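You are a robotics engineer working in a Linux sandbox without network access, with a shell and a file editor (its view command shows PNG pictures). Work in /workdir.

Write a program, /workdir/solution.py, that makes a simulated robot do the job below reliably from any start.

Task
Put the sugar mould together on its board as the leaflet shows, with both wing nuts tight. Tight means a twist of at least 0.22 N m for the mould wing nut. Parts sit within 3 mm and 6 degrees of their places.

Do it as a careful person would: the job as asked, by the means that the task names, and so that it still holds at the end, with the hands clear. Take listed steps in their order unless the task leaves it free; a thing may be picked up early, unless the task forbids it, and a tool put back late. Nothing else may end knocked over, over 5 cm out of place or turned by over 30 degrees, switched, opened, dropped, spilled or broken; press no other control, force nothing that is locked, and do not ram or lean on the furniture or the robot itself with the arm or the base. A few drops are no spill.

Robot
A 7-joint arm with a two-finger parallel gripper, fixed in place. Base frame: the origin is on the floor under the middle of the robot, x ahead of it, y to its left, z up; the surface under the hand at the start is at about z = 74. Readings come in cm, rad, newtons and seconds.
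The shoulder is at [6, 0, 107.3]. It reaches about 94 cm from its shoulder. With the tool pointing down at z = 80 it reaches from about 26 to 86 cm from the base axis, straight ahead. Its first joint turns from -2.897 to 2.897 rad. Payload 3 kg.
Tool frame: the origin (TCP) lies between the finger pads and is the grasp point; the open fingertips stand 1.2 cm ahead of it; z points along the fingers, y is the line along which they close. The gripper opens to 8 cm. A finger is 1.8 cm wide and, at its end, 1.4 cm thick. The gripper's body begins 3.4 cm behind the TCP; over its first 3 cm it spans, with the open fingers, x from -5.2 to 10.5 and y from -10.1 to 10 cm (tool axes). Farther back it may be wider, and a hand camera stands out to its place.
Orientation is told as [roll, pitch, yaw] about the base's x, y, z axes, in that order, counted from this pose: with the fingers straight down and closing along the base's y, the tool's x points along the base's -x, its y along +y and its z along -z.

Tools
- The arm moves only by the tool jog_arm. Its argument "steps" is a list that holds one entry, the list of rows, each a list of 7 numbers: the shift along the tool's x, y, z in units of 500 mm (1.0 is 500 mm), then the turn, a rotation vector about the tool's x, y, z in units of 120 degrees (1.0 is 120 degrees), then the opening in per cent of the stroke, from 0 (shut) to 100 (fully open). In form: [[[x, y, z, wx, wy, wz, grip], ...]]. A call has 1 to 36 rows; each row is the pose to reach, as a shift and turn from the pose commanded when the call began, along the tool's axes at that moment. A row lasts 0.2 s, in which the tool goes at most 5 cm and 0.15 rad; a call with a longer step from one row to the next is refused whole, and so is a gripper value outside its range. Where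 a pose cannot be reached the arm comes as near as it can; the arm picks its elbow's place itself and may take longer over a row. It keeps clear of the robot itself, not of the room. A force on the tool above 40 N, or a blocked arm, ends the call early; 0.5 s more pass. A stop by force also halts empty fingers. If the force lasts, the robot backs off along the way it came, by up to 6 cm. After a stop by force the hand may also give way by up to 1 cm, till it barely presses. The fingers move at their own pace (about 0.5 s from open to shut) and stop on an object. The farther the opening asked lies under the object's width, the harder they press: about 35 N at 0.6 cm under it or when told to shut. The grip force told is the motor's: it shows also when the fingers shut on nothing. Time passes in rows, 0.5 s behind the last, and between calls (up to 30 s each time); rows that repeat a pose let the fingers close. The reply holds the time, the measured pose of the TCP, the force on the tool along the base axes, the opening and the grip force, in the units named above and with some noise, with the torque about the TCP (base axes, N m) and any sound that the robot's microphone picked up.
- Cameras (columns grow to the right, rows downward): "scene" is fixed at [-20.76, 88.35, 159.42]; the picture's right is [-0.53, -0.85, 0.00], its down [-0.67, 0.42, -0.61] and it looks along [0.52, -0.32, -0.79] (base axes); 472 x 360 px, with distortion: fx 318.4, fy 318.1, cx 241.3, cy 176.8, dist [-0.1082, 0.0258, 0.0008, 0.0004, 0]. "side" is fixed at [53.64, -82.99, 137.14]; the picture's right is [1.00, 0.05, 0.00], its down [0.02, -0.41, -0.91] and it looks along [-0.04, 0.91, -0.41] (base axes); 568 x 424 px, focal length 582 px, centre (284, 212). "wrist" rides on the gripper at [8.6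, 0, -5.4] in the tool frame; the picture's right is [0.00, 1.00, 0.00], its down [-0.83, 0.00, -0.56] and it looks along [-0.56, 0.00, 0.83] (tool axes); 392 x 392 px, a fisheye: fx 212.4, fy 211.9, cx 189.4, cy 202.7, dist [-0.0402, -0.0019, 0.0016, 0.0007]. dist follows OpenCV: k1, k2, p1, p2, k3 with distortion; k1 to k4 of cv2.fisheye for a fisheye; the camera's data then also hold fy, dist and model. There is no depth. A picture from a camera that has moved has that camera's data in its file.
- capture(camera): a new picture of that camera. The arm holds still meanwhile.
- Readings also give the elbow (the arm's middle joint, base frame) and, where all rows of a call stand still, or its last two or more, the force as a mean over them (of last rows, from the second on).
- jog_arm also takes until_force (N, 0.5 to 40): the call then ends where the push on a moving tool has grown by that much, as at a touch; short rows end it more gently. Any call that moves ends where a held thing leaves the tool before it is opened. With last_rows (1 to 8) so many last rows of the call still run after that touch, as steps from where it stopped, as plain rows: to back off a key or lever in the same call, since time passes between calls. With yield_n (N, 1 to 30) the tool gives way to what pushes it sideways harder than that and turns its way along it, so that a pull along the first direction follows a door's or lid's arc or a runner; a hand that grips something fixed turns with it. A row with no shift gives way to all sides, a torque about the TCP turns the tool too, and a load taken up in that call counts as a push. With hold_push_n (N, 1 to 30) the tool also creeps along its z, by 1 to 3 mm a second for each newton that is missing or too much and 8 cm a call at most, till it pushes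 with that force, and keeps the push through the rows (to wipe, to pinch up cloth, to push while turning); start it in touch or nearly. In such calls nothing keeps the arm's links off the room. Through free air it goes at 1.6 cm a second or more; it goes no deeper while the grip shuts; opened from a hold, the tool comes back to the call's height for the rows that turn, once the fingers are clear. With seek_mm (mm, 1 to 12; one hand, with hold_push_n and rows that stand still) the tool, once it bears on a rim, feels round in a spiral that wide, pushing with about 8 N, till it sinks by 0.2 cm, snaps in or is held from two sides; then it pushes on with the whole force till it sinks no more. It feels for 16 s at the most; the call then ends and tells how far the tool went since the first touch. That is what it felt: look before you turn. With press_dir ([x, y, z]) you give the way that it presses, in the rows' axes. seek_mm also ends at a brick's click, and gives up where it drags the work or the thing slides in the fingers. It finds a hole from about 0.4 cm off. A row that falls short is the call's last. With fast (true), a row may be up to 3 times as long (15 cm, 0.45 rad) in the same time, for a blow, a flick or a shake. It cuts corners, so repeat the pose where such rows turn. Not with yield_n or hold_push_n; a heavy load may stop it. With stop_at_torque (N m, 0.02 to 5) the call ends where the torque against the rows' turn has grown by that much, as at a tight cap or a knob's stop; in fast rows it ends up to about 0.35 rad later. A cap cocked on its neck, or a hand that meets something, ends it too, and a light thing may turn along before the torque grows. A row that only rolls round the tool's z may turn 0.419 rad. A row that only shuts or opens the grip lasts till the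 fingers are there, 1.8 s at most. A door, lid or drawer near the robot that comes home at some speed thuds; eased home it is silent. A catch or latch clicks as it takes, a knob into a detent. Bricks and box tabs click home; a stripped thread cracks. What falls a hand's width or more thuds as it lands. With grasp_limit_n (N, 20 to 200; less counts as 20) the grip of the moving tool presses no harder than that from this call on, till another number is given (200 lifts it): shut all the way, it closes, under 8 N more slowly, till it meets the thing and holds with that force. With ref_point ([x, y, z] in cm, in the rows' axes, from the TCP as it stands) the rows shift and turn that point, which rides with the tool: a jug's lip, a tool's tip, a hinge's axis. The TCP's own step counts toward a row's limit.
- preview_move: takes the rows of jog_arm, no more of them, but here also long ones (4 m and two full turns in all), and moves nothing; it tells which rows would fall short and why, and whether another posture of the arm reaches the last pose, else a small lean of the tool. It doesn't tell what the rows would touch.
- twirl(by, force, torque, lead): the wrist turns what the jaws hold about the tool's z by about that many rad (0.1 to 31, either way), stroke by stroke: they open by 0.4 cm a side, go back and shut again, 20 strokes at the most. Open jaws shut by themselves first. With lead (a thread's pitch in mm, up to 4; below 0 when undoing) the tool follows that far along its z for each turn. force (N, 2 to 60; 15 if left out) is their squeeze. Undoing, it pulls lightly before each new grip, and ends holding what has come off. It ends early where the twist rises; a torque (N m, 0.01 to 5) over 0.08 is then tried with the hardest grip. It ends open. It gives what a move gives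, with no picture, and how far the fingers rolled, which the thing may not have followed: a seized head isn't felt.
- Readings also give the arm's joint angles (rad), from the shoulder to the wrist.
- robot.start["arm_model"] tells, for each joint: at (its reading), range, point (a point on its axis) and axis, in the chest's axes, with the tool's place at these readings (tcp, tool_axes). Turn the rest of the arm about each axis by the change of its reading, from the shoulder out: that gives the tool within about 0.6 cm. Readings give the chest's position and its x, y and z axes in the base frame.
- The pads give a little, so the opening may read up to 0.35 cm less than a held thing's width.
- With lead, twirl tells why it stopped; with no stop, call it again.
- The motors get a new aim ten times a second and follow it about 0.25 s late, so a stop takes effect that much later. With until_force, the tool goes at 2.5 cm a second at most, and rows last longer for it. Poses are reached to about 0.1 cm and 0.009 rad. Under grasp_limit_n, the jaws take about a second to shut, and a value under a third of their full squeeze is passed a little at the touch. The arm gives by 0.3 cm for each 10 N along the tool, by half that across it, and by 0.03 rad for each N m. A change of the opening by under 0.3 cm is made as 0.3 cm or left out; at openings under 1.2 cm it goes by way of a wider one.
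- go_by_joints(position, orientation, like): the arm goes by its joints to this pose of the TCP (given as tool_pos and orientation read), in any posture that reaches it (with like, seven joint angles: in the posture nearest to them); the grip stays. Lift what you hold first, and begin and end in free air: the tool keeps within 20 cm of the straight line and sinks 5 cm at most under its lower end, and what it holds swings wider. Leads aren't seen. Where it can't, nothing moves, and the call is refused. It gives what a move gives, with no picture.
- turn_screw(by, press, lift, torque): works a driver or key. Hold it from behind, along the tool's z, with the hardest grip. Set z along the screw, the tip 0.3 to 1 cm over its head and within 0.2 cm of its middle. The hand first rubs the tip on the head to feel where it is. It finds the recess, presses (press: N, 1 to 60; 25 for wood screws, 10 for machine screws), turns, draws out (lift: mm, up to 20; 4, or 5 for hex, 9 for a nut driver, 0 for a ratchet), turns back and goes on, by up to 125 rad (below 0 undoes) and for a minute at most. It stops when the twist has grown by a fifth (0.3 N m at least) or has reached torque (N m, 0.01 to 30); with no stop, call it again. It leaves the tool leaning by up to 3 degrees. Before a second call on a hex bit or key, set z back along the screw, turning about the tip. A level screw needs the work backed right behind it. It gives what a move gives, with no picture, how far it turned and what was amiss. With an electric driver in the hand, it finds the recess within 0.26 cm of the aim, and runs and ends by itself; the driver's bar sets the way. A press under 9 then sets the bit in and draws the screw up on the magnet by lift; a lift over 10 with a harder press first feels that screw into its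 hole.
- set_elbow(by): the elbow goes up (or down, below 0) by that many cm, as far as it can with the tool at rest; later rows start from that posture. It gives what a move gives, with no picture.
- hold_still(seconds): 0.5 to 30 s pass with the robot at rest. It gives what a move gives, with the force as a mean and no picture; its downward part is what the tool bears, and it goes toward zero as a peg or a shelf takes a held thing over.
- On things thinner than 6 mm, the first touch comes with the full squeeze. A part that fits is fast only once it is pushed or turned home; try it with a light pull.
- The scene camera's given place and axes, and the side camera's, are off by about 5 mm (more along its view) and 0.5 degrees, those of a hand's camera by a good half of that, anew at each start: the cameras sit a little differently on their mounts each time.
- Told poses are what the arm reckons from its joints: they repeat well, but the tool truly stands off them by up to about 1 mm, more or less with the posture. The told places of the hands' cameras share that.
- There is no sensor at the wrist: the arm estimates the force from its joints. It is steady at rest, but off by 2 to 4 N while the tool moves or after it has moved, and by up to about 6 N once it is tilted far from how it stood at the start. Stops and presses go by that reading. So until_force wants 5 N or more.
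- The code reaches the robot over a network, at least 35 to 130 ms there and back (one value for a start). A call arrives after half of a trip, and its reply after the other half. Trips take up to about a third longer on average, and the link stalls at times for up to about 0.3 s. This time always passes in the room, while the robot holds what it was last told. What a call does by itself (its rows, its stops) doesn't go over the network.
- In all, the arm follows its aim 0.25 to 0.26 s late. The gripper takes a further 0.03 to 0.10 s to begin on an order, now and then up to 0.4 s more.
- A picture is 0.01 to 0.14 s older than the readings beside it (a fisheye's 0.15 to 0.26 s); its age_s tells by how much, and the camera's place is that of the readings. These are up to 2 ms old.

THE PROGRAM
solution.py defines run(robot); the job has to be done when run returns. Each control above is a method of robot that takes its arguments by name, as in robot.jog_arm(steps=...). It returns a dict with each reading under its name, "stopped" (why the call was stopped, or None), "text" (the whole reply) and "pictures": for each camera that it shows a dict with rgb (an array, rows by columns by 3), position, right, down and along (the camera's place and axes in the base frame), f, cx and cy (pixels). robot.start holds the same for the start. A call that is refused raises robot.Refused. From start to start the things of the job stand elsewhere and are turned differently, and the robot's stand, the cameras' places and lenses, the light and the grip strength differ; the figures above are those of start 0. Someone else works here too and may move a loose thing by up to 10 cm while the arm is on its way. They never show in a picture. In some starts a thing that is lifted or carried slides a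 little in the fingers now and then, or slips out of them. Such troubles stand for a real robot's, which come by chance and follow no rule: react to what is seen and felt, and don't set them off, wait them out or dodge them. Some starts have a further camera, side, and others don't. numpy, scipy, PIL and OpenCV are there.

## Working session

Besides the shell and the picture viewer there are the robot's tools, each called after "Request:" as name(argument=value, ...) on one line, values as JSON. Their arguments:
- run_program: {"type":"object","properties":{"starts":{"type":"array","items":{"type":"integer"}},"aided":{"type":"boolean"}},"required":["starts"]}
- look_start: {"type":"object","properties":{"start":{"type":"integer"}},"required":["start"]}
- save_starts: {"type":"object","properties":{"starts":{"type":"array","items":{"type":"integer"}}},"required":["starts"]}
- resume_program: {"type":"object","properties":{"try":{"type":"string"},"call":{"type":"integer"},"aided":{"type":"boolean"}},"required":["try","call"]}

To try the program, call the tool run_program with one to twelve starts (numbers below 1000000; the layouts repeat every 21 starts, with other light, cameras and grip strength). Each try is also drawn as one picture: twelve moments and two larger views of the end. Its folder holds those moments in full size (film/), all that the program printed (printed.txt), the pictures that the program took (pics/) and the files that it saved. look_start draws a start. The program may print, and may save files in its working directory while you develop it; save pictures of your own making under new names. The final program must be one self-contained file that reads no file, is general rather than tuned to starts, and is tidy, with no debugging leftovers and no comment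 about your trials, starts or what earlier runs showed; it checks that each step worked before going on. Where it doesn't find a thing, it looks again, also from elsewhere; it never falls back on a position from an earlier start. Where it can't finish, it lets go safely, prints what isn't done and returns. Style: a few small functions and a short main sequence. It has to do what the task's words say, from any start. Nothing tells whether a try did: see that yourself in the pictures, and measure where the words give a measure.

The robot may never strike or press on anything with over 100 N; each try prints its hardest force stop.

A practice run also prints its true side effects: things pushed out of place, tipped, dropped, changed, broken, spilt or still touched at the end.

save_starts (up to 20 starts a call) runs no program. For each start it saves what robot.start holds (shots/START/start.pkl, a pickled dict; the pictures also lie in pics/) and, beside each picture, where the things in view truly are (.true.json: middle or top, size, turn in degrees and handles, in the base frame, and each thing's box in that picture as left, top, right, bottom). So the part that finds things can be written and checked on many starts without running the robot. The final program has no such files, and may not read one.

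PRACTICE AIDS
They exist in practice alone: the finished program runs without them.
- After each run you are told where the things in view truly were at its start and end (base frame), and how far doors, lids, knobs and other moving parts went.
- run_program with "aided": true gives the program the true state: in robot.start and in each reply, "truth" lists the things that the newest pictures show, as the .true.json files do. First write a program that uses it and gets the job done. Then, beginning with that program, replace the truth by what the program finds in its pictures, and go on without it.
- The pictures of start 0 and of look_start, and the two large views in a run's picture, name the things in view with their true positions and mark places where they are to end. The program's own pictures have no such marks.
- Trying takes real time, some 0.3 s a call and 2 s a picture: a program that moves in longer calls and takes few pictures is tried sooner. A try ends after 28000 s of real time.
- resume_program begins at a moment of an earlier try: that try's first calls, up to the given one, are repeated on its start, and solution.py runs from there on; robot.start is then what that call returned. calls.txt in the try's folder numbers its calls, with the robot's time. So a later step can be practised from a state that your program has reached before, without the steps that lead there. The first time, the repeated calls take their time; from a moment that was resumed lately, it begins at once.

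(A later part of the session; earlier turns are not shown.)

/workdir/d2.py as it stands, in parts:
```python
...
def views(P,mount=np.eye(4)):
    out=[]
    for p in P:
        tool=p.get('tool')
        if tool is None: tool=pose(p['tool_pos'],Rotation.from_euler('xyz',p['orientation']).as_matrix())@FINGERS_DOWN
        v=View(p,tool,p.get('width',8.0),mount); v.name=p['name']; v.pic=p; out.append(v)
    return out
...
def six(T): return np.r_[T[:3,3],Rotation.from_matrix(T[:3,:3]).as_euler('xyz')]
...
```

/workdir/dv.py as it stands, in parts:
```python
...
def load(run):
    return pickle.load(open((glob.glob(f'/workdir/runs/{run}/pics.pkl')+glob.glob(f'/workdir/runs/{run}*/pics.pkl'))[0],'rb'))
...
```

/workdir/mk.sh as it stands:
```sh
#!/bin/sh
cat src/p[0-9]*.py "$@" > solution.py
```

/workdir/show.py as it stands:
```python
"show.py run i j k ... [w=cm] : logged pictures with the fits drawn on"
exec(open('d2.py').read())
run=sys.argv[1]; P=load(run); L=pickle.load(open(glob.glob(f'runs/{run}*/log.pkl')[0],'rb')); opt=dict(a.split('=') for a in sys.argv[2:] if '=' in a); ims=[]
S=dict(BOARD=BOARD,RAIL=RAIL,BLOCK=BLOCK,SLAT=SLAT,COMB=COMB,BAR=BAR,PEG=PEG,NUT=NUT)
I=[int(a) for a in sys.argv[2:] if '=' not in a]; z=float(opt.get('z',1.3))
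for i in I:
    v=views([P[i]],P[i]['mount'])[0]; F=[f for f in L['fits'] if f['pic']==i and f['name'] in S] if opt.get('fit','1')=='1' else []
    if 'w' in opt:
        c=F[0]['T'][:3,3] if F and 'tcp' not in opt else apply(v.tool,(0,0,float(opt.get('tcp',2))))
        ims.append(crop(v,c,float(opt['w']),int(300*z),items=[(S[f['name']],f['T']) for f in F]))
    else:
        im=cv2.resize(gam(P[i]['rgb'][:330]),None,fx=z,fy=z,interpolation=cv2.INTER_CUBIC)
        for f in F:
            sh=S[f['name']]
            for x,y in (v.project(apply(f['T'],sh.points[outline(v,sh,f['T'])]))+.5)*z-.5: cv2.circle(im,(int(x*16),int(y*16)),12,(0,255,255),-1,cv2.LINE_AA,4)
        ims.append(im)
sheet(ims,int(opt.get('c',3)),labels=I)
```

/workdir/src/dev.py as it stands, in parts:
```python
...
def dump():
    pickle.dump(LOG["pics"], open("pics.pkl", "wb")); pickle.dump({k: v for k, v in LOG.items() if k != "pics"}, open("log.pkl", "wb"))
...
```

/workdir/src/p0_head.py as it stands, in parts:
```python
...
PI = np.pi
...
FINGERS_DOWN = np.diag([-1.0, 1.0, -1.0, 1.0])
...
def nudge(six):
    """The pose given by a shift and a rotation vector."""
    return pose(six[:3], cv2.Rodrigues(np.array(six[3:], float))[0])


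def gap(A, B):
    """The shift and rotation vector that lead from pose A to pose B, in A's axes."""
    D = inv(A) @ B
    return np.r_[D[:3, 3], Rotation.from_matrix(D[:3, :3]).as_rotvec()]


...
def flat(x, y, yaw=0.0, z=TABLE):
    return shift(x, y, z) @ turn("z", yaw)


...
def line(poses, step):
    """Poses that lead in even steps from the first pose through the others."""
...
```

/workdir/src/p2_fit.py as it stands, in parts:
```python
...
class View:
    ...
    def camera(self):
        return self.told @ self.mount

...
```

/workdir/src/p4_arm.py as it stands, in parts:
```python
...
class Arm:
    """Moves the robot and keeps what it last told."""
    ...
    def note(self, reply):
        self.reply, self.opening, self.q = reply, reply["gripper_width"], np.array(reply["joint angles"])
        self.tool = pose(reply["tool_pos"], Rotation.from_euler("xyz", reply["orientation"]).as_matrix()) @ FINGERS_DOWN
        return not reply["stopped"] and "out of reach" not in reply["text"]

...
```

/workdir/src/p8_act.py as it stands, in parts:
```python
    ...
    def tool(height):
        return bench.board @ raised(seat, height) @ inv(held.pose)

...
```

```bash
cd /workdir; head -30 runs/013_start14/printed.txt | cut -c1-220
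```

```text
[ 0.34 -0.42 -0.2  -2.    2.    2.  ]
still [ 0.28 -0.23 -0.3  -2.    2.    2.  ]
still [ 0.28 -0.23 -0.3  -2.    2.    2.  ]
still [ 0.38 -0.2  -0.2  -2.    2.    2.  ]
small [-0.34 -0.5  -0.34 -1.58  1.76 -1.51] again [-0.34 -0.5  -0.34 -1.58  1.76 -1.51]
small [-0.06 -0.35 -0.16 -4.35  1.78 -2.37] again [-0.09 -0.25 -0.26 -4.35  1.78 -2.37]
small [ 0.09 -0.46 -0.52  2.2   3.7   3.32] again [ 0.09 -0.46 -0.42  2.2   3.7   3.32]
small [ 0.04 -0.39 -0.01 -1.86 -0.37  1.96] again [ 0.13 -0.36 -0.01 -1.86 -0.37  1.96]
small [ 0.49 -0.06  0.38  1.38 -0.71  0.26] again [ 0.46  0.04  0.28  1.38 -0.71  0.26]
small [ 0.01 -0.01 -0.02 -0.34 -0.18 -3.34] again [ 0.01 -0.01 -0.02 -0.34 -0.18 -3.34]
up [ 0.02 -0.49 -0.27 -0.91  2.82 -1.53] down [ 0.12 -0.46 -0.17 -0.91  3.82 -1.53] again [ 0.12 -0.46 -0.27 -0.91  3.82 -1.53]
up [-0.06 -0.67  0.3  -2.76  1.71 -1.95] down [-0.12 -0.47 -0.   -2.76  1.71 -1.95] again [-0.21 -0.51 -0.2  -2.76  1.71 -1.95]
up [-0.07 -0.2  -0.72  4.57 -3.83 -1.99] down [-0.17 -0.24 -0.12  4.57 -3.83 -1.99] again [-0.26 -0.26 -0.32  4.57 -3.83 -1.99]
up [-0.52 -0.08 -0.01  0.12  2.99 -3.49] down [-0.4  -0.14 -0.41  0.12  2.99 -3.49] again [-0.4  -0.14 -0.51  0.12  2.99 -3.49]
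up [ 0.1  -0.44  0.18 -2.14 -1.57 -1.27] down [-0.31 -0.46  0.08 -2.14 -1.57 -1.27] again [-0.31 -0.46  0.08 -2.14 -1.57 -1.27]
up [ 0.16 -0.33 -0.35  0.01  0.19 -3.63] down [-0.07 -0.29  0.05  0.02  2.19 -3.63] again [-0.06 -0.29 -0.15  0.01  0.19 -3.63]
up [-0.03 -0.38  0.35 -2.19  0.7  -3.14] down [-0.09 -0.51  0.35 -2.19  0.7  -3.14] again [-0.19 -0.54  0.15 -2.19  0.7  -3.14]
up [-0.35 -0.12 -0.27  0.42  1.04  2.57] down [-0.5  -0.27  0.13  0.42  1.04  2.57] again [-0.5  -0.27 -0.07  0.42  1.04  2.57]
up [-0.18 -0.25 -0.06 -1.99 -1.56 -2.75] down [-0.15 -0.35 -0.46 -1.99 -1.56 -2.75] again [-0.15 -0.35 -0.56 -1.99 -3.56 -2.75]
up [-0.26 -0.18 -0.71 -1.87  0.57  2.02] down [-0.14  0.07 -0.21 -1.87  0.57  2.02] again [-0.05  0.1  -0.21 -1.87  0.57  2.02]
up [-0.75 -0.2  -0.07 -2.63  0.22  2.11] down [ 0.04 -0.06  0.03 -2.64  0.22  0.11] again [ 0.01  0.03 -0.07 -2.64  0.22  0.11]
up [ 0.2  -0.54 -0.02 -3.09  1.99  3.12] down [ 0.32 -0.61 -0.42 -3.1   1.99  1.12] again [ 0.32 -0.61 -0.52 -3.1   1.99  1.12]
kick [-0.41 -0.52 -0.91 -1.15 -3.47 -1.81] again [-0.22 -0.46  0.19 -1.15 -3.47 -1.81]
kick [-0.26  0.02 -0.08 -1.72 -5.71  1.7 ] again [-0.16  0.05 -0.08 -1.72 -3.71  1.7 ]
kick [-0.33 -0.62  0.06 -1.83  2.59 -1.05] again [-0.33 -0.62 -0.04 -0.83  0.59 -1.04]
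kick [ 0.2  -0.6  -0.16  2.06  0.77  2.74] again [ 0.2  -0.6  -0.16  2.06  0.77  2.74]
kick [-0.13 -0.23 -0.32 -2.24 -2.44  3.58] again [ 0.06 -0.17 -0.12 -2.23 -2.46  5.58]
kick [ 0.08 -0.52 -0.1  -2.66 -1.61 -3.55] again [ 0.08 -0.53 -0.3  -2.66 -1.59 -1.55]
kick2 [ 0.07 -0.45 -0.07 -1.39  1.73  0.27] again [ 0.08 -0.45 -0.27 -1.39 -0.27  0.27]
kick2 [-0.1  -0.44  0.15  0.22  5.11 -3.99] again [-0.23 -0.37  0.05  0.22  3.11 -4.01]
```

```bash
cd /workdir; cat start0/pics/000_wrist.json | head -c 900; echo; head -3 runs/011_start14/printed.txt | cut -c1-600; python - <<'EOF'
exec(open('d2.py').read())
P=load('010')
np.set_printoptions(precision=4)
for p in P[20:60:3]:
    v=views([p])[0]
    print(p['tool'][:3,3], Rotation.from_matrix((p['tool']@FINGERS_DOWN)[:3,:3]).as_euler('xyz'), six(inv(p['tool'])@v.told))
EOF
```

```text
{"position": [32.65, 27.85, 114.25], "right": [-0.0039, 1.0, 0.0012], "down": [0.8276, 0.0025, 0.5613], "along": [0.5613, 0.0032, -0.8276], "f": 212.4, "cx": 189.4, "cy": 202.7, "fy": 211.9, "dist": [-0.0402, -0.0019, 0.0016, 0.0007], "model": "fisheye", "age_s": 0.234}
[[-0.2961, 0.7891, 0.5381, 41.65], [0.9551, 0.2431, 0.1693, -10.6], [0.0027, 0.5641, -0.8257, 97.51]]
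a mean [-0.1   0.13  0.18 -0.02 -0.68  0.72] sd [0.25 0.37 0.35 3.49 3.06 3.21]
a2 mean [-0.36  0.1   0.13  0.1  -0.44  0.8 ] sd [0.28 0.47 0.37 3.11 2.02 3.44]
[59.41 21.95 79.13] [-0.007  0.     1.576] [ 8.5902 -0.0538 -5.4998 -0.5964  0.001   1.5704]
[43.49 30.49 80.64] [-0.004  0.402  1.569] [ 8.6149 -0.0823 -5.4647 -0.5969  0.0004  1.5697]
[43.61 30.26 84.72] [-0.012  0.401  1.566] [ 8.6567 -0.074  -5.5074 -0.5963  0.0005  1.5703]
[59.83 28.05 83.5 ] [-0.023  1.002 -0.541] [ 8.6483  0.0205 -5.5223 -0.597   0.0001  1.5712]
[59.42 28.22 85.83] [0.001 0.005 0.485] [ 8.5181 -0.019  -5.4875 -0.5968  0.0013  1.5701]
[59.9  15.37 83.62] [-0.01   1.011 -0.53 ] [ 8.6485  0.0437 -5.5026 -0.5969 -0.0012  1.5714]
[59.42 15.73 86.1 ] [0.002 0.    0.288] [ 8.5543 -0.031  -5.5101 -0.5963 -0.0014  1.5693]
[43.14 28.52 83.24] [0.014 1.157 2.635] [ 8.7058 -0.0641 -5.3956 -0.5964  0.0001  1.5699]
[43.65 28.23 85.65] [0.007 0.002 0.642] [ 8.5389 -0.0284 -5.4833 -0.5962 -0.0008  1.5704]
[43.95 15.93 83.19] [0.009 1.307 0.785] [ 8.6507 -0.0273 -5.4792 -0.5968 -0.0016  1.5707]
[43.51 15.6  85.69] [-0.003 -0.004  0.394] [ 8.5543 -0.014  -5.4842 -0.597  -0.001   1.5691]
[55.41 35.41 82.47] [-0.002 -0.002 -3.14 ] [ 8.6991 -0.0371 -5.4673 -0.5977  0.0004  1.5701]
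[69.98 -4.35 82.02] [0.002 0.    1.44 ] [ 8.5954 -0.0506 -5.4801 -0.597  -0.0009  1.5704]
[55.35  8.58 81.57] [-0.002  0.022 -3.14 ] [ 8.6832 -0.0674 -5.5002 -0.5964  0.0012  1.5695]
```

```bash
cd /workdir; python - <<'EOF'
exec(open('d2.py').read())
np.set_printoptions(precision=4)
for r in ['010','009_start14','009_start3','007_start0']:
    P=load(r); V=views(P)
    A=np.vstack([np.c_[v.tool[:3,:3],np.eye(3)] for v in V]); y=np.concatenate([v.told[:3,3]-v.tool[:3,3] for v in V])
    x=np.linalg.lstsq(A,y,rcond=None)[0]; print(r,len(V),x,'res',(y-A@x).reshape(-1,3).std(0))
    R=np.array([six(inv(v.tool)@v.told)[3:] for v in V]); print(R.mean(0),R.std(0))
P=load('010'); V=views(P)
A=np.vstack([np.c_[v.tool[:3,:3],np.eye(3)] for v in V]); y=np.concatenate([v.told[:3,3]-v.tool[:3,3] for v in V])
x=np.linalg.lstsq(A,y,rcond=None)[0]; res=(y-A@x).reshape(-1,3)
for v,r in list(zip(V,res))[17:50]: print(v.pic['t'],v.tool[:3,3],r)
EOF
```

```text
010 100 [ 8.6199 -0.0009 -5.4182  0.0729  0.0216  0.072 ] res [0.0145 0.0167 0.0172]
[-0.5971  0.      1.5702] [0.0007 0.0009 0.0008]
009_start14 17 [ 8.6212  0.006  -5.4411 -0.0862 -0.0131  0.0562] res [0.0109 0.0133 0.0185]
[-0.5981 -0.0002  1.5687] [0.0015 0.0012 0.0007]
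009_start3 17 [ 8.5762  0.0033 -5.3679 -0.0343 -0.0513  0.038 ] res [0.0135 0.0181 0.0113]
[-0.5961  0.0002  1.5703] [0.0011 0.0008 0.0005]
007_start0 16 [ 8.6237 -0.0038 -5.4094  0.0535 -0.0285  0.0733] res [0.0092 0.0156 0.0218]
[-0.597  -0.0003  1.5689] [0.0008 0.0007 0.0006]
69.6 [45.26 61.97 97.57] [ 0.0044  0.0016 -0.0041]
89.8 [52.54 48.05 82.47] [0.0039 0.0047 0.0243]
104.0 [59.51 22.07 80.35] [ 0.0037  0.0056 -0.0117]
106.0 [59.41 21.95 79.13] [-0.0207  0.0083  0.0099]
109.5 [59.41 21.97 84.55] [-0.0107 -0.0117 -0.0201]
115.0 [46.72 71.59 82.74] [ 0.0007 -0.0223 -0.0576]
128.7 [43.49 30.49 80.64] [ 0.0083  0.0011 -0.0309]
130.0 [43.72 30.28 80.59] [-0.0458  0.0093 -0.0199]
131.9 [43.6  30.33 79.27] [-0.024  -0.0461 -0.0171]
135.6 [43.61 30.26 84.72] [-0.0008 -0.0207  0.0252]
143.6 [ 58.72 -26.94  81.08] [-0.002  -0.0188 -0.0415]
160.8 [59.86 27.89 85.58] [-0.0025 -0.0012  0.0167]
163.1 [59.83 28.05 83.5 ] [ 0.001  -0.0383  0.0077]
166.9 [59.8  28.03 88.97] [ 0.001  -0.0183  0.0077]
172.6 [59.43 28.33 87.14] [ 0.0053 -0.0096 -0.0025]
177.5 [59.42 28.22 85.83] [ 0.0259  0.0099 -0.0033]
186.8 [ 65.59 -10.67  81.13] [-0.0022 -0.0093  0.0077]
204.2 [60.06 15.54 85.78] [-0.003  -0.0218  0.0081]
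206.6 [59.9  15.37 83.62] [-0.0017 -0.0107 -0.0032]
210.4 [59.86 15.34 89.11] [ 0.0129 -0.0101  0.0069]
215.3 [59.46 15.77 87.2 ] [0.0104 0.0035 0.0098]
219.9 [59.42 15.73 86.1 ] [-0.0014 -0.0321  0.0198]
227.8 [ 75.53 -17.3   81.22] [-0.0035  0.0353  0.0201]
241.5 [43.27 28.54 85.29] [-0.0249 -0.0264  0.0072]
243.9 [43.14 28.52 83.24] [ 0.0067  0.0062 -0.0028]
247.7 [43.17 28.52 88.77] [-0.0049  0.0036 -0.0028]
255.0 [43.61 28.3  87.11] [-0.0005 -0.017   0.027 ]
259.9 [43.65 28.23 85.65] [ 0.0088  0.0045 -0.0074]
265.7 [ 51.99 -10.14  81.07] [ 0.0032 -0.0031 -0.0065]
279.7 [44.   15.88 85.38] [-0.0054 -0.0217  0.0107]
282.0 [43.95 15.93 83.19] [-0.0181 -0.005  -0.0264]
285.8 [43.91 15.91 88.67] [-0.0078 -0.0154 -0.0064]
290.5 [43.62 15.62 86.98] [-0.0001  0.009   0.0125]
```

```bash
cd /workdir; cat > src/x5.py <<'EOF'


def run(robot):
    arm=Arm(robot); rng=np.random.default_rng(1)
    S=dict(aim=arm.tool.copy())
    def go(path,**o):
        for first in range(0,len(path),36):
            P=path[first:first+36]
            rows=[[*s[:3]/50,*s[3:]/np.radians(120),100] for s in [gap(S['aim'],T) for T in P]]
            arm.note(robot.jog_arm(steps=[np.array(rows).tolist()],**o)); S['aim']=P[-1]
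    base=flat(55,15,0.5,92)@FINGERS_DOWN
    go(line([S['aim'],base],3)+[base]*2)
    D=[]
    for ax in range(6):
        for k in list(range(0,24))+list(range(24,-1,-2)):
            v=np.zeros(6); v[ax]=k*(.012 if ax<3 else .001)
            T=base@nudge(v); go([T,T,T]); D.append((ax,k,T,arm.tool,arm.q))
    for i in range(150):
        T=base@nudge(np.r_[rng.normal(0,.3,3),rng.normal(0,.015,3)]); go([T,T,T]); D.append((6,i,T,arm.tool,arm.q))
    pickle.dump(D,open('d.pkl','wb')); print('done')
EOF
sh mk.sh src/dev.py src/x5.py
```

```text
(no output)
```

Request:
run_program(starts=[14])

```text
start 14: the program ran to its end; ended at 458 s after 373 calls; force stops 0; side effects: none; picture: runs/014_start14/film.png
truly, at the start (base frame, cm): side rail middle [10.3, 63.7, 75.6], turned 42.0 degrees; end block middle [55.3, 42.1, 75.4], turned -41.0 degrees; long comb middle [2.4, 79.9, 75.8], turned 38.0 degrees; red clamp bar middle [12.3, 44.0, 75.0], turned 32.0 degrees; side rail middle [7.0, 68.7, 75.6], turned 46.0 degrees; end block middle [64.8, 3.5, 75.4], turned -75.0 degrees; long comb middle [4.9, 76.7, 75.8], turned 38.0 degrees; red clamp bar middle [29.3, 29.3, 75.0], turned 38.0 degrees; cross slat middle [43.2, 23.9, 75.8], turned -42.0 degrees; cross slat middle [46.1, 21.3, 75.8], turned -42.0 degrees; cross slat middle [32.0, 18.7, 75.4], turned -131.0 degrees; cross slat middle [52.1, 15.9, 75.8], turned -42.0 degrees; cross slat middle [59.5, 10.2, 75.4], turned -44.0 degrees; yellow locking peg middle [69.3, 38.4, 74.7], turned 166.0 degrees; yellow locking peg middle [74.1, 24.6, 74.7], turned 53.0 degrees; yellow locking peg middle [79.5, 25.9, 74.7], turned -137.0 degrees
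truly, at the end (base frame, cm): side rail middle [10.3, 63.7, 75.6], turned 42.0 degrees; end block middle [55.3, 42.1, 75.4], turned -41.0 degrees; long comb middle [2.4, 79.9, 75.8], turned 38.0 degrees; red clamp bar middle [12.3, 44.0, 75.0], turned 32.0 degrees; side rail middle [7.0, 68.7, 75.6], turned 46.0 degrees; end block middle [64.8, 3.5, 75.4], turned -75.0 degrees; long comb middle [4.9, 76.7, 75.8], turned 38.0 degrees; red clamp bar middle [29.3, 29.3, 75.0], turned 38.0 degrees; cross slat middle [43.2, 23.9, 75.8], turned -42.0 degrees; cross slat middle [46.1, 21.3, 75.8], turned -42.0 degrees; cross slat middle [32.0, 18.7, 75.4], turned -131.0 degrees; cross slat middle [52.1, 15.9, 75.8], turned -42.0 degrees; cross slat middle [59.5, 10.2, 75.4], turned -44.0 degrees; yellow locking peg middle [69.3, 38.4, 74.7], turned 166.0 degrees; yellow locking peg middle [74.1, 24.6, 74.7], turned 53.0 degrees; yellow locking peg middle [79.5, 25.9, 74.7], turned -137.0 degrees
done
```

```bash
cd /workdir; cat > /tmp/pl.py <<'EOF'
exec(open('d2.py').read())
D=pickle.load(open('runs/014_start14/d.pkl','rb')); base=D[0][2]
im=np.full((640,1200,3),255,np.uint8)
cols=[(255,0,0),(0,160,0),(0,0,255)]
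for ax in range(6):
    E=[d for d in D if d[0]==ax]; x0,y0=ax%3*400,ax//3*320
    cv2.line(im,(x0+10,y0+250),(x0+10+24*15,y0+250-24*8),(150,150,150))
    for c in range(3):
        pts=[(x0+10+d[1]*15,int(y0+250-gap(base,d[3])[c+3*(ax>2)]/(.012 if ax<3 else .001)*8)) for d in E]
        cv2.polylines(im,[np.array(pts)],False,cols[c],1,cv2.LINE_AA)
cv2.imwrite('v/a.jpg',im[...,::-1])
E=[d for d in D if d[0]==6]
err=np.array([gap(d[2],d[3]) for d in E]); print(err.mean(0)*[10,10,10,1e3,1e3,1e3],err.std(0)*[10,10,10,1e3,1e3,1e3])
P=np.array([d[3][:3,3] for d in E]); 
for name,X,per in (('pos',P,np.arange(.03,.2,.0005)),('eul',np.array([Rotation.from_matrix((d[3]@FINGERS_DOWN)[:3,:3]).as_euler('xyz') for d in E]),np.arange(.0025,.02,.00002)),('q',np.array([d[4] for d in E]),np.arange(.0012,.02,.00002))):
    for k in range(X.shape[1]):
        s=abs(np.exp(2j*PI*X[:,k]/per[:,None]).mean(1)); print(name,k,per[s.argmax()].round(5),s.max().round(2))
EOF
python /tmp/pl.py
```

```text
[-0.067 -0.451  0.059  1.255  1.738  3.003] [0.344 0.333 0.272 2.805 2.651 2.419]
pos 0 0.076 0.19
pos 1 0.0475 0.16
pos 2 0.0445 0.16
eul 0 0.0025 0.21
eul 1 0.00506 0.19
eul 2 0.00682 0.16
q 0 0.00174 0.51
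q 1 0.00232 0.54
q 2 0.00234 0.56
q 3 0.00174 0.52
q 4 0.00234 0.56
q 5 0.00234 0.55
q 6 0.00234 0.49
```

View /workdir/v/a.jpg

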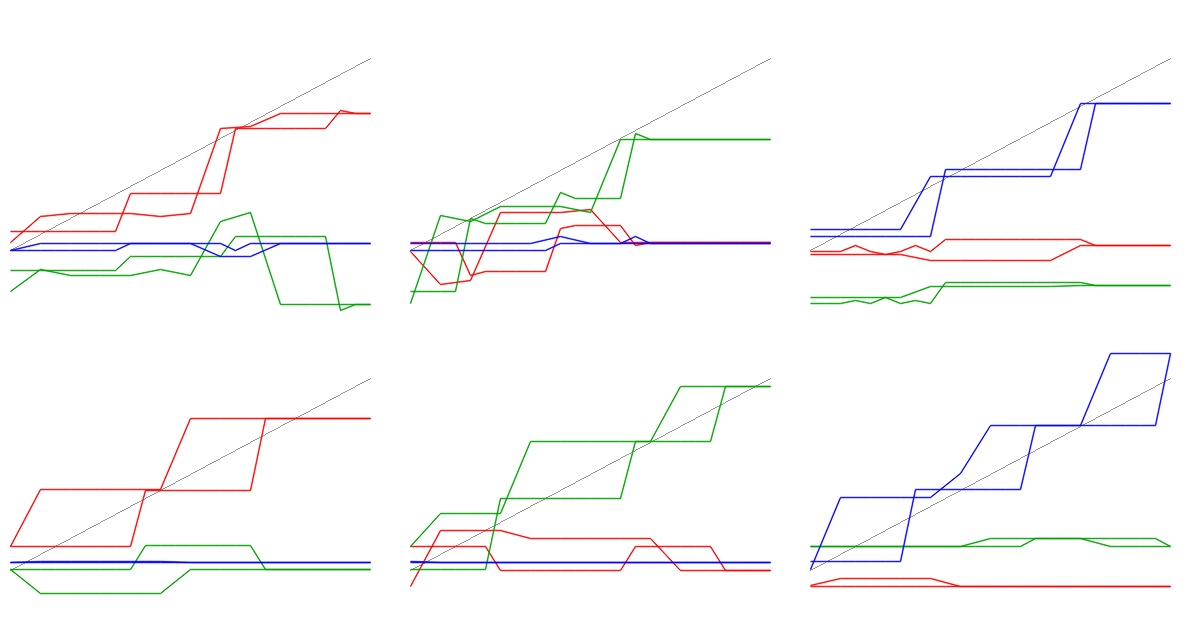

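```bash
cd /workdir; cat > /tmp/pl.py <<'EOF'
exec(open('d2.py').read())
D=pickle.load(open('runs/014_start14/d.pkl','rb')); base=D[0][2]
np.set_printoptions(precision=1)
for ax in range(6):
    E=[d for d in D if d[0]==ax]; last=None; print('axis',ax)
    for d in E:
        w=np.r_[(d[3][:3,3]-base[:3,3])*10,Rotation.from_matrix(d[3][:3,:3]@base[:3,:3].T).as_rotvec()*1000]
        if last is None or abs(w-last)[:3].max()>.25 or abs(w-last)[3:].max()>3: print('  ',d[1],w,(d[4]-D[0][4])*1000); last=w
EOF
python /tmp/pl.py
```

```text
axis 0
   0 [-0.1 -0.4  0.  -2.6 -1.4 -1. ] [0. 0. 0. 0. 0. 0. 0.]
   8 [-0.7 -0.5 -0.1 -2.6 -1.4 -1. ] [ 0. -2.  0.  2.  0.  0.  1.]
   15 [-1.7 -0.7  0.  -2.6 -1.4 -1. ] [ 1. -4.  0.  6.  0. -2.  1.]
   22 [-1.4 -1.8 -0.1 -2.6 -1.4 -1. ] [ 0. -6.  0.  6.  0. -2.  0.]
   16 [-1.9 -0.4  0.1 -2.6 -1.4 -1. ] [ 0. -4.  2.  6.  0. -2.  1.]
   12 [-0.3 -0.6 -0.1 -2.6 -1.4 -1. ] [ 0. -2.  2.  2.  0.  0.  1.]
   0 [ 0.2 -0.6  0.  -2.6 -1.4 -1. ] [ 0.  0.  2. -1.  0.  0.  0.]
axis 1
   0 [ 0.2 -0.6  0.  -2.6 -1.4 -1. ] [ 0.  0.  2. -1.  0.  0.  0.]
   4 [ 0.1  0.6  0.  -2.6 -1.4 -1. ] [ 1.  1.  2. -1.  0.  0.  1.]
   10 [-0.7  0.6 -0.1 -2.6 -1.4 -1. ] [ 1. -2.  2.  2.  0.  0.  3.]
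   15 [-0.9  1.5 -0.2 -2.6 -1.4 -1. ] [1. 0. 3. 0. 0. 0. 5.]
   12 [-0.8  0.2 -0.1 -2.6 -1.4 -1. ] [ 0. -2.  2.  2.  0.  0.  3.]
   4 [ 0.2  0.6 -0.1 -2.6 -1.4 -1. ] [ 0.  1.  2. -1.  0.  0.  1.]
   0 [ 0.4 -0.7 -0.1 -2.6 -1.4 -1. ] [ 0.  0.  2. -1.  0.  0.  0.]
axis 2
   0 [ 0.4 -0.7 -0.2 -2.6 -1.4 -1. ] [ 0.  0.  2. -1.  0.  0.  0.]
   9 [ 0.1 -0.5 -1.2 -2.6 -1.4 -1. ] [-2.  3.  2.  0.  1. -2.  0.]
   19 [ 0.2 -0.5 -2.2 -2.6 -1.4 -1. ] [-2.  5.  2.  0.  1. -5.  0.]
   16 [ 0.4 -0.4 -1.1 -2.6 -1.4 -1. ] [-2.  3.  2.  0.  1. -2.  0.]
   6 [ 0.4 -0.6 -0.3 -2.6 -1.4 -1. ] [-2.  0.  2. -1.  0.  0.  0.]
axis 3
   0 [ 0.4 -0.6 -0.3 -2.6 -1.4 -1. ] [-2.  0.  2. -1.  0.  0.  0.]
   9 [  0.4  -0.5  -0.4 -10.2  -2.2  -1. ] [  1.   1.   0.  -1. -14.   2.  12.]
   17 [  0.4  -0.1  -0.2 -16.7  -9.1  -1. ] [  5.   0.   0.   0. -25.  -3.  22.]
   10 [ 0.4 -0.3 -0.1 -7.3 -7.4 -1. ] [  1.  -2.   2.   2. -11.  -7.  10.]
   0 [ 0.2 -0.2 -0.1 -2.6 -1.4 -1. ] [-2.  0.  3. -1.  0.  0.  1.]
axis 4
   0 [ 0.2 -0.2 -0.1 -2.6 -1.4 -1. ] [-2.  0.  3. -1.  0.  0.  1.]
   6 [ 0.3 -0.2 -0.2 -4.3  7.9 -1. ] [-2.  3.  3. -7.  3. 14. -2.]
   15 [  0.4  -0.3   0.1 -10.3  12.6  -1. ] [ -2.   5.   3. -12.  -6.  23.   5.]
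   21 [  0.4  -0.3   0.1 -11.   20.2  -1. ] [ -2.   8.   3. -19.  -2.  35.   1.]
   16 [  0.3  -0.3   0.1 -11.2  12.1  -1. ] [ -2.   5.   3. -12.  -6.  23.   5.]
   6 [ 0.2 -0.3  0.1 -7.7  3.7 -1. ] [ 0.  1.  3. -5. -7. 11.  8.]
   0 [ 0.2 -0.4  0.1  0.3  3.6 -1. ] [-4.  1.  3. -5.  5.  9. -4.]
axis 5
   0 [ 0.2 -0.4  0.1  0.3  3.6 -1. ] [-4.  1.  3. -5.  5.  9. -4.]
   7 [  0.2  -0.4   0.    0.3   3.6 -10. ] [-4.  1.  3. -3.  5.  7.  5.]
   15 [  0.2  -0.4   0.   -0.1   4.5 -18. ] [-4.  1.  3. -3.  5.  7. 14.]
   24 [  0.1  -0.4   0.    0.4   3.6 -27. ] [-2.  1.  3. -3.  5.  7. 22.]
   18 [  0.1  -0.4   0.   -0.1   4.5 -18. ] [-4.  1.  3. -3.  5.  7. 14.]
   10 [  0.1  -0.4   0.    0.3   3.6 -12. ] [-4.  1.  3. -3.  5.  9.  5.]
   8 [ 0.1 -0.4  0.  -0.5  3.1 -9. ] [-4.  1.  3. -3.  5.  9.  5.]
   0 [ 0.1 -0.4  0.   0.3  3.6 -0. ] [-5.  1.  5. -3.  5.  9. -4.]
```

```bash
cd /workdir; cat > /tmp/pl.py <<'EOF'
exec(open('d2.py').read())
D=pickle.load(open('runs/014_start14/d.pkl','rb')); E=[d for d in D if d[0]==6]
M=[d[3] for d in E]
dp=np.array([b[:3,3]-a[:3,3] for a,b in zip(M,M[1:])])*10
dr=np.array([Rotation.from_matrix(b[:3,:3]@a[:3,:3].T).as_rotvec() for a,b in zip(M,M[1:])])*1000
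def per(x,ps): s=np.cos(2*PI*x/ps[:,None]).mean(1); return round(ps[s.argmax()],2),round(s.max(),2)
for name,d,ps in (('pos',dp,np.arange(.4,2,.005)),('rot',dr,np.arange(3,14,.05))):
    print(name,'z',per(d[:,2],ps),'norm',per(norm(d,axis=1),ps),'max',per(abs(d).max(1),ps))
    r=[(per(d[:,0]*np.cos(a)+d[:,1]*np.sin(a),ps),round(np.degrees(a))) for a in np.radians(np.arange(0,180,1.))]
    print(sorted(r,key=lambda x:-x[0][1])[:5])
# error vs. previous error/step
err=np.array([np.r_[(d[3][:3,3]-d[2][:3,3])*10,Rotation.from_matrix(d[3][:3,:3]@d[2][:3,:3].T).as_rotvec()*1000] for d in E]); err-=err.mean(0)
st=np.c_[dp,dr]
for k in range(6): print(k,'corr step',np.corrcoef(err[1:,k],np.sign(st[:,k]))[0,1].round(2),'auto',np.corrcoef(err[1:,k],err[:-1,k])[0,1].round(2),np.percentile(err[:,k],[0,5,25,75,95,100]).round(2))
im=np.full((400,1200,3),255,np.uint8)
for e in err:
    cv2.circle(im,(int(200+e[0]*150),int(200-e[1]*150)),2,(0,0,0),-1); cv2.circle(im,(int(600+e[3]*20),int(200-e[4]*20)),2,(0,0,0),-1)
for e in dr: cv2.circle(im,(int(1000+e[0]*5),int(200-e[1]*5)),2,(0,0,0),-1)
cv2.imwrite('v/a.jpg',im)
EOF
python /tmp/pl.py
```

```text
pos z (np.float64(0.86), np.float64(0.13)) norm (np.float64(0.85), np.float64(0.14)) max (np.float64(1.5), np.float64(0.15))
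[((np.float64(1.31), np.float64(0.24)), 25), ((np.float64(1.31), np.float64(0.23)), 26), ((np.float64(1.64), np.float64(0.23)), 105), ((np.float64(1.64), np.float64(0.23)), 106), ((np.float64(1.31), np.float64(0.22)), 24)]
rot z (np.float64(8.4), np.float64(0.5)) norm (np.float64(6.95), np.float64(0.13)) max (np.float64(8.2), np.float64(0.34))
[((np.float64(8.05), np.float64(0.52)), 5), ((np.float64(8.05), np.float64(0.51)), 4), ((np.float64(8.05), np.float64(0.49)), 6), ((np.float64(8.15), np.float64(0.49)), 96), ((np.float64(8.15), np.float64(0.49)), 97)]
0 corr step -0.09 auto 0.13 [-1.04 -0.62 -0.2   0.24  0.55  0.88]
1 corr step -0.04 auto 0.31 [-0.88 -0.55 -0.21  0.2   0.56  0.75]
2 corr step -0.02 auto 0.12 [-0.72 -0.44 -0.21  0.19  0.43  0.72]
3 corr step -0.17 auto 0.07 [-5.43 -4.28 -2.16  1.92  4.86  6.44]
4 corr step -0.16 auto -0.08 [-6.68 -4.85 -1.67  1.9   3.82  6.05]
5 corr step -0.16 auto -0.04 [-4.49 -3.65 -1.86  1.9   4.    5.66]
```

```bash
cd /workdir
grep -n -A14 "long comb cost" runs/010_start7/printed.txt | cut -c1-150 | head -20; grep -n -A12 "cross slat cost" runs/010_start7/printed.txt | cut -c1-150 | head -14; python show.py 010 59 61 62 80 82 83 z=1.05
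```

```text
235:long comb cost 2.8 t 517.1 [ 6.3  -0.    2.5   3.14  0.   -0.  ]
236-    !! t=522.6 None ['mean force: [0.74, -0.13, 0.55]'] [0.0, -0.3, 0.6] 2.26
237-    #82 take COMB 0.94 [0.08 0.03 0.07] [ 1 -1 -3]
238-    !! t=528.1 None ['mean force: [0.79, -0.17, 1.63]'] [0.8, -0.2, 1.6] 0.77
239-    width 0.77 23.2
240-    !! t=537.0 None ['mean force: [1.84, -0.88, -0.11]'] [2.1, -1.2, 0.1] 0.77
241-    #83 measure COMB 0.78 [-0.1   0.05 -0.02] [ 3 -2 -1]
242-    #83 measure MOULD 0.64 [ 0.06 -0.05  0.06] [ 2 -5  3]
243-    !! t=539.9 stopped in row 9: the force on the tool changed by as much as was asked; the commanded pose now lies on the row's line, as far alon
244-    set False [-0.3, -0.4, 3.5] [-0.08  0.07  1.32  0.    0.   -0.  ]
245-    #84 measure COMB 0.81 [-0.04  0.01 -0.04] [-2 -8  0]
246-    #84 measure MOULD 0.65 [-0.02  0.05 -0.01] [ 2 -1 -2]
247-    !! t=541.9 None ['mean force: [0.81, -0.22, 0.9]'] [0.8, -0.2, 0.8] 1.56
248-    #85 inspect MOULD 0.64 [-0.02 -0.05 -0.01] [ 1  1 -1]
249-    #85 inspect COMB 0.65 [-0.    0.03  0.16] [-1  1  0]
--
251:long comb cost 4.9 t 543.9 [ 2.1  -0.    2.7   3.14 -0.4  -0.  ]
252-    !! t=549.5 None ['mean force: [1.41, 0.54, 0.9]'] [1.0, 0.4, 1.0] 2.57
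253-    #86 take COMB 0.72 [ 0.01 -0.    0.03] [-1  0 -4]
254-    !! t=555.1 None ['mean force: [0.11, 1.47, 2.24]'] [0.2, 1.5, 2.3] 0.77
156:cross slat cost 2.2 t 356.7 [-4.    0.    2.5   3.14  0.    3.14]
157-    !! t=366.9 None ['mean force: [0.77, 0.18, 0.56]'] [0.8, 0.5, 1.0] 2.28
158-    #61 take SLAT 0.94 [-0.1  -0.07  0.03] [ 0  0 -6]
159-    !! t=372.4 None ['mean force: [1.25, 0.07, 1.79]'] [1.3, 0.2, 1.9] 0.73
160-    width 0.73 23.4
161-    !! t=380.5 None ['mean force: [0.98, 0.16, 0.42]'] [0.6, -0.1, 1.0] 0.73
162-    #62 measure SLAT 0.83 [ 0.09  0.02 -0.14] [  1 -23  -2]
163-    #62 measure MOULD 0.69 [ 0.04 -0.02  0.01] [-3  0 -1]
164-    #63 measure SLAT 0.90 [-0.24  0.02 -0.05] [ 8 23  1]
165-    #63 measure MOULD 0.71 [-0.   -0.02  0.  ] [-1  0  0]
166-    !! t=385.1 stopped in row 12: the force on the tool changed by as much as was asked; the commanded pose now lies on the row's line, as far alo
167-    set False [1.9, -0.1, 0.0] [-0.    0.01  0.39 -0.    0.01 -0.  ]
168-    #64 measure SLAT 0.56 [0.33 0.   0.1 ] [  0 -32   0]
--
```

View /workdir/v/a.jpg

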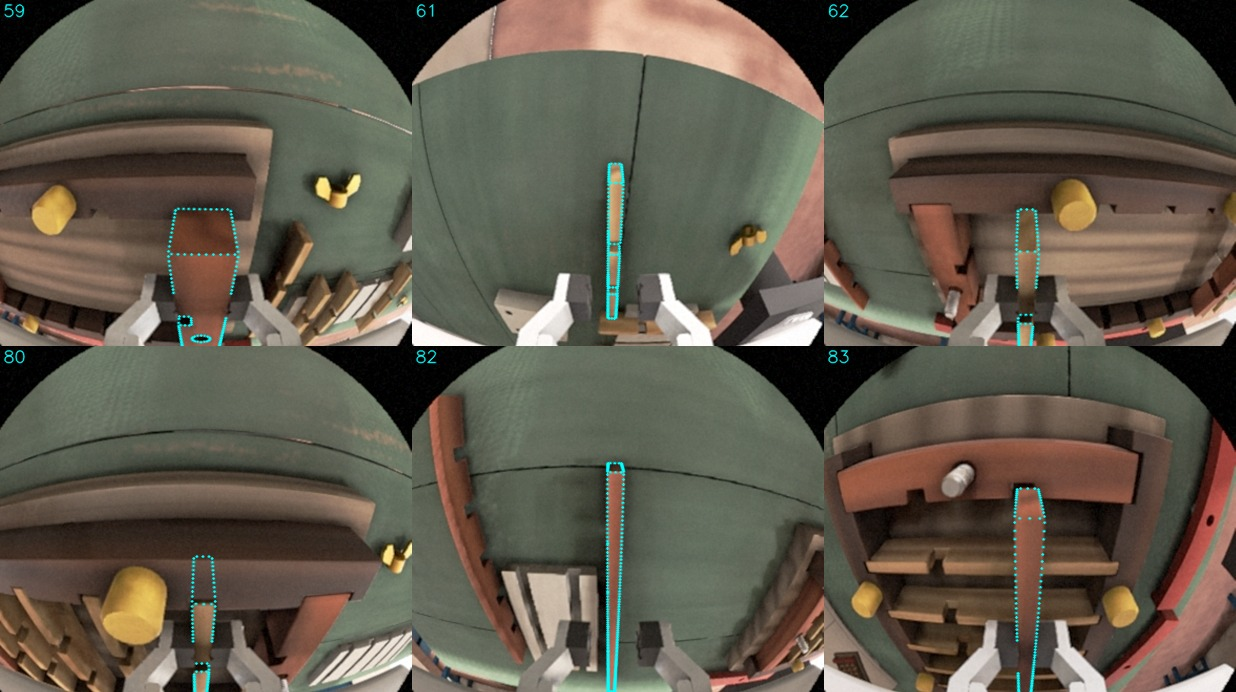

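```bash
cd /workdir; grep -E "cost|push|set |seat" runs/010_start7/printed.txt | cut -c1-130 | head -70;  python - <<'EOF'
exec(open('d2.py').read())
np.set_printoptions(precision=3)
M=[]
for r in sorted(glob.glob('runs/00[79]_*/pics.pkl')):
    V=views(pickle.load(open(r,'rb')))
    A=np.vstack([np.c_[v.tool[:3,:3],np.eye(3)] for v in V]); y=np.concatenate([v.told[:3,3]-v.tool[:3,3] for v in V])
    x=np.linalg.lstsq(A,y,rcond=None)[0]; R=np.array([six(inv(v.tool)@v.told)[3:] for v in V]); M.append(np.r_[x,R.mean(0)])
np.set_printoptions(precision=4)
print(np.mean(M,0),np.std(M,0),sep='\n')
EOF
```

```text
side rail cost 1.6 t 69.6 [0.   0.   2.9  3.14 0.   3.14]
    set True [-0.2, 0.3, 3.5] [-0.03 -0.04  0.14 -0.    0.    0.01]
    seat [-0.04  0.    0.1 ] [5. 9. 4.] 0.75
side rail cost 4.3 t 109.5 [-8.4   0.    3.1   3.14 -0.4  -0.  ]
    set True [1.1, 1.9, -0.2] [-0.02 -0.06  0.14  0.   -0.01 -0.  ]
    seat [-0.02 -0.    0.06] [  4. -10.  -1.] 0.79
locking peg cost 2.7 t 135.6 [ 0.    0.53  1.13  3.14 -1.01 -1.57]
    set True [0.8, -0.3, 1.7] [ 0.01 -0.   -0.   -0.   -0.01  0.  ]
    push True [0.9, 0.1, 5.6] 0.07848721232213052
    seat [0.   0.01 0.04] [ 2.  3. -0.] 0.76
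locking peg cost 2.8 t 177.5 [ 0.    0.53  1.13 -3.14 -1.01 -1.57]
    set True [0.2, -0.9, 2.2] [ 0.02 -0.    0.06 -0.    0.    0.  ]
    push True [2.0, -0.3, 4.1] -0.10443382609977903
    seat [ 0.04 -0.03  0.02] [ 1.  1. -0.] 0.73
locking peg cost 3.4 t 219.9 [-0.    0.45  1.    3.14 -1.16 -1.57]
    set True [1.6, 0.5, 2.0] [-0.04  0.04 -0.04 -0.   -0.   -0.  ]
    push True [-0.7, -0.4, 11.5] 0.14008696110830954
    seat [-0.03  0.04 -0.02] [-0. -2. -0.] 0.60
locking peg cost 3.8 t 259.9 [ 0.    0.37  0.9   3.14 -1.31 -1.58]
    set True [0.2, -1.1, 2.2] [ 0.02  0.04  0.03 -0.   -0.   -0.  ]
    push True [-1.4, -0.3, 10.5] 0.11229354049415008
    seat [-0.02 -0.03  0.05] [ 2.  1. -0.] 0.66
end block cost 2.1 t 295.4 [-3.9   0.    2.5   3.14  0.    3.14]
    set False [-1.2, -0.6, 0.8] [-0.01 -0.04  2.61 -0.    0.01  0.  ]
    seat [-0.02  0.03 -0.07] [-5.  5. -7.] 0.92
end block cost 2.2 t 325.9 [ 3.9  -0.    2.5   3.14  0.   -0.  ]
    set False [0.8, -0.1, 0.3] [-0.02 -0.01  2.6  -0.   -0.   -0.  ]
    seat [0.03 0.09 0.01] [-9.  6. -2.] 0.27
cross slat cost 2.2 t 356.7 [-4.    0.    2.5   3.14  0.    3.14]
    set False [1.9, -0.1, 0.0] [-0.    0.01  0.39 -0.    0.01 -0.  ]
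    seat [ 0.   -0.    0.01] [-1.  6. -3.] 0.93
cross slat cost 2.9 t 388.8 [-4.    0.    2.5   3.14  0.    3.14]
    set False [1.6, -0.2, 2.8] [-0.02 -0.    0.63 -0.   -0.   -0.01]
    seat [-0.01 -0.    0.03] [-1. -3. -0.] 0.56
cross slat cost 2.2 t 417.0 [ 0.    0.    2.5   3.14  0.   -0.  ]
    set True [1.6, 0.4, 0.8] [ 0.03 -0.    0.03 -0.   -0.    0.  ]
    seat [ 0.05  0.01 -0.02] [ 4. -2.  4.] 0.93
cross slat cost 3.3 t 454.2 [-4.    0.    2.5   3.14  0.    3.14]
    set True [0.7, 0.1, 2.5] [-0.07  0.03  0.09  0.01  0.01  0.  ]
    seat [0.02 0.03 0.01] [-5.  3.  2.] 0.93
cross slat cost 4.3 t 479.2 [-4.    0.    2.5   3.14  0.    3.14]
    set True [0.1, -0.2, 4.0] [-0.    0.09  0.14  0.01 -0.    0.  ]
    seat [0.02 0.04 0.08] [-7.  6.  2.] 0.90
long comb cost 2.8 t 517.1 [ 6.3  -0.    2.5   3.14  0.   -0.  ]
    set False [-0.3, -0.4, 3.5] [-0.08  0.07  1.32  0.    0.   -0.  ]
    seat [-0.    0.03  0.16] [-1.  1. -0.] 0.65
long comb cost 4.9 t 543.9 [ 2.1  -0.    2.7   3.14 -0.4  -0.  ]
    set False [1.5, 0.2, 0.5] [ 0.03  0.06  2.83  0.   -0.01 -0.  ]
    seat [-0.    0.01  0.11] [-1. -1. -4.] 0.70
clamp bar cost 4.1 t 568.5 [-5.    0.    2.1   3.14  0.    3.14]
    set True [0.5, 0.9, 4.3] [ 0.01  0.02  0.15 -0.   -0.   -0.  ]
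    seat [ 0.03 -0.09  0.3 ] [ 8. 11. -6.] 0.41
clamp bar cost 4.6 t 603.1 [ 0.    0.    2.2   3.14 -0.2  -0.  ]
    set False [0.9, -0.5, 2.7] [ 0.02 -0.01  2.43  0.    0.   -0.  ]
    seat [ 0.01 -0.13 -0.02] [10. -0. -1.] 0.46
[ 8.6182 -0.0001 -5.406   0.0113  0.0142  0.0804 -0.5972 -0.0002  1.5708]
[0.0127 0.0067 0.0271 0.064  0.0408 0.0311 0.0006 0.0004 0.001 ]
```

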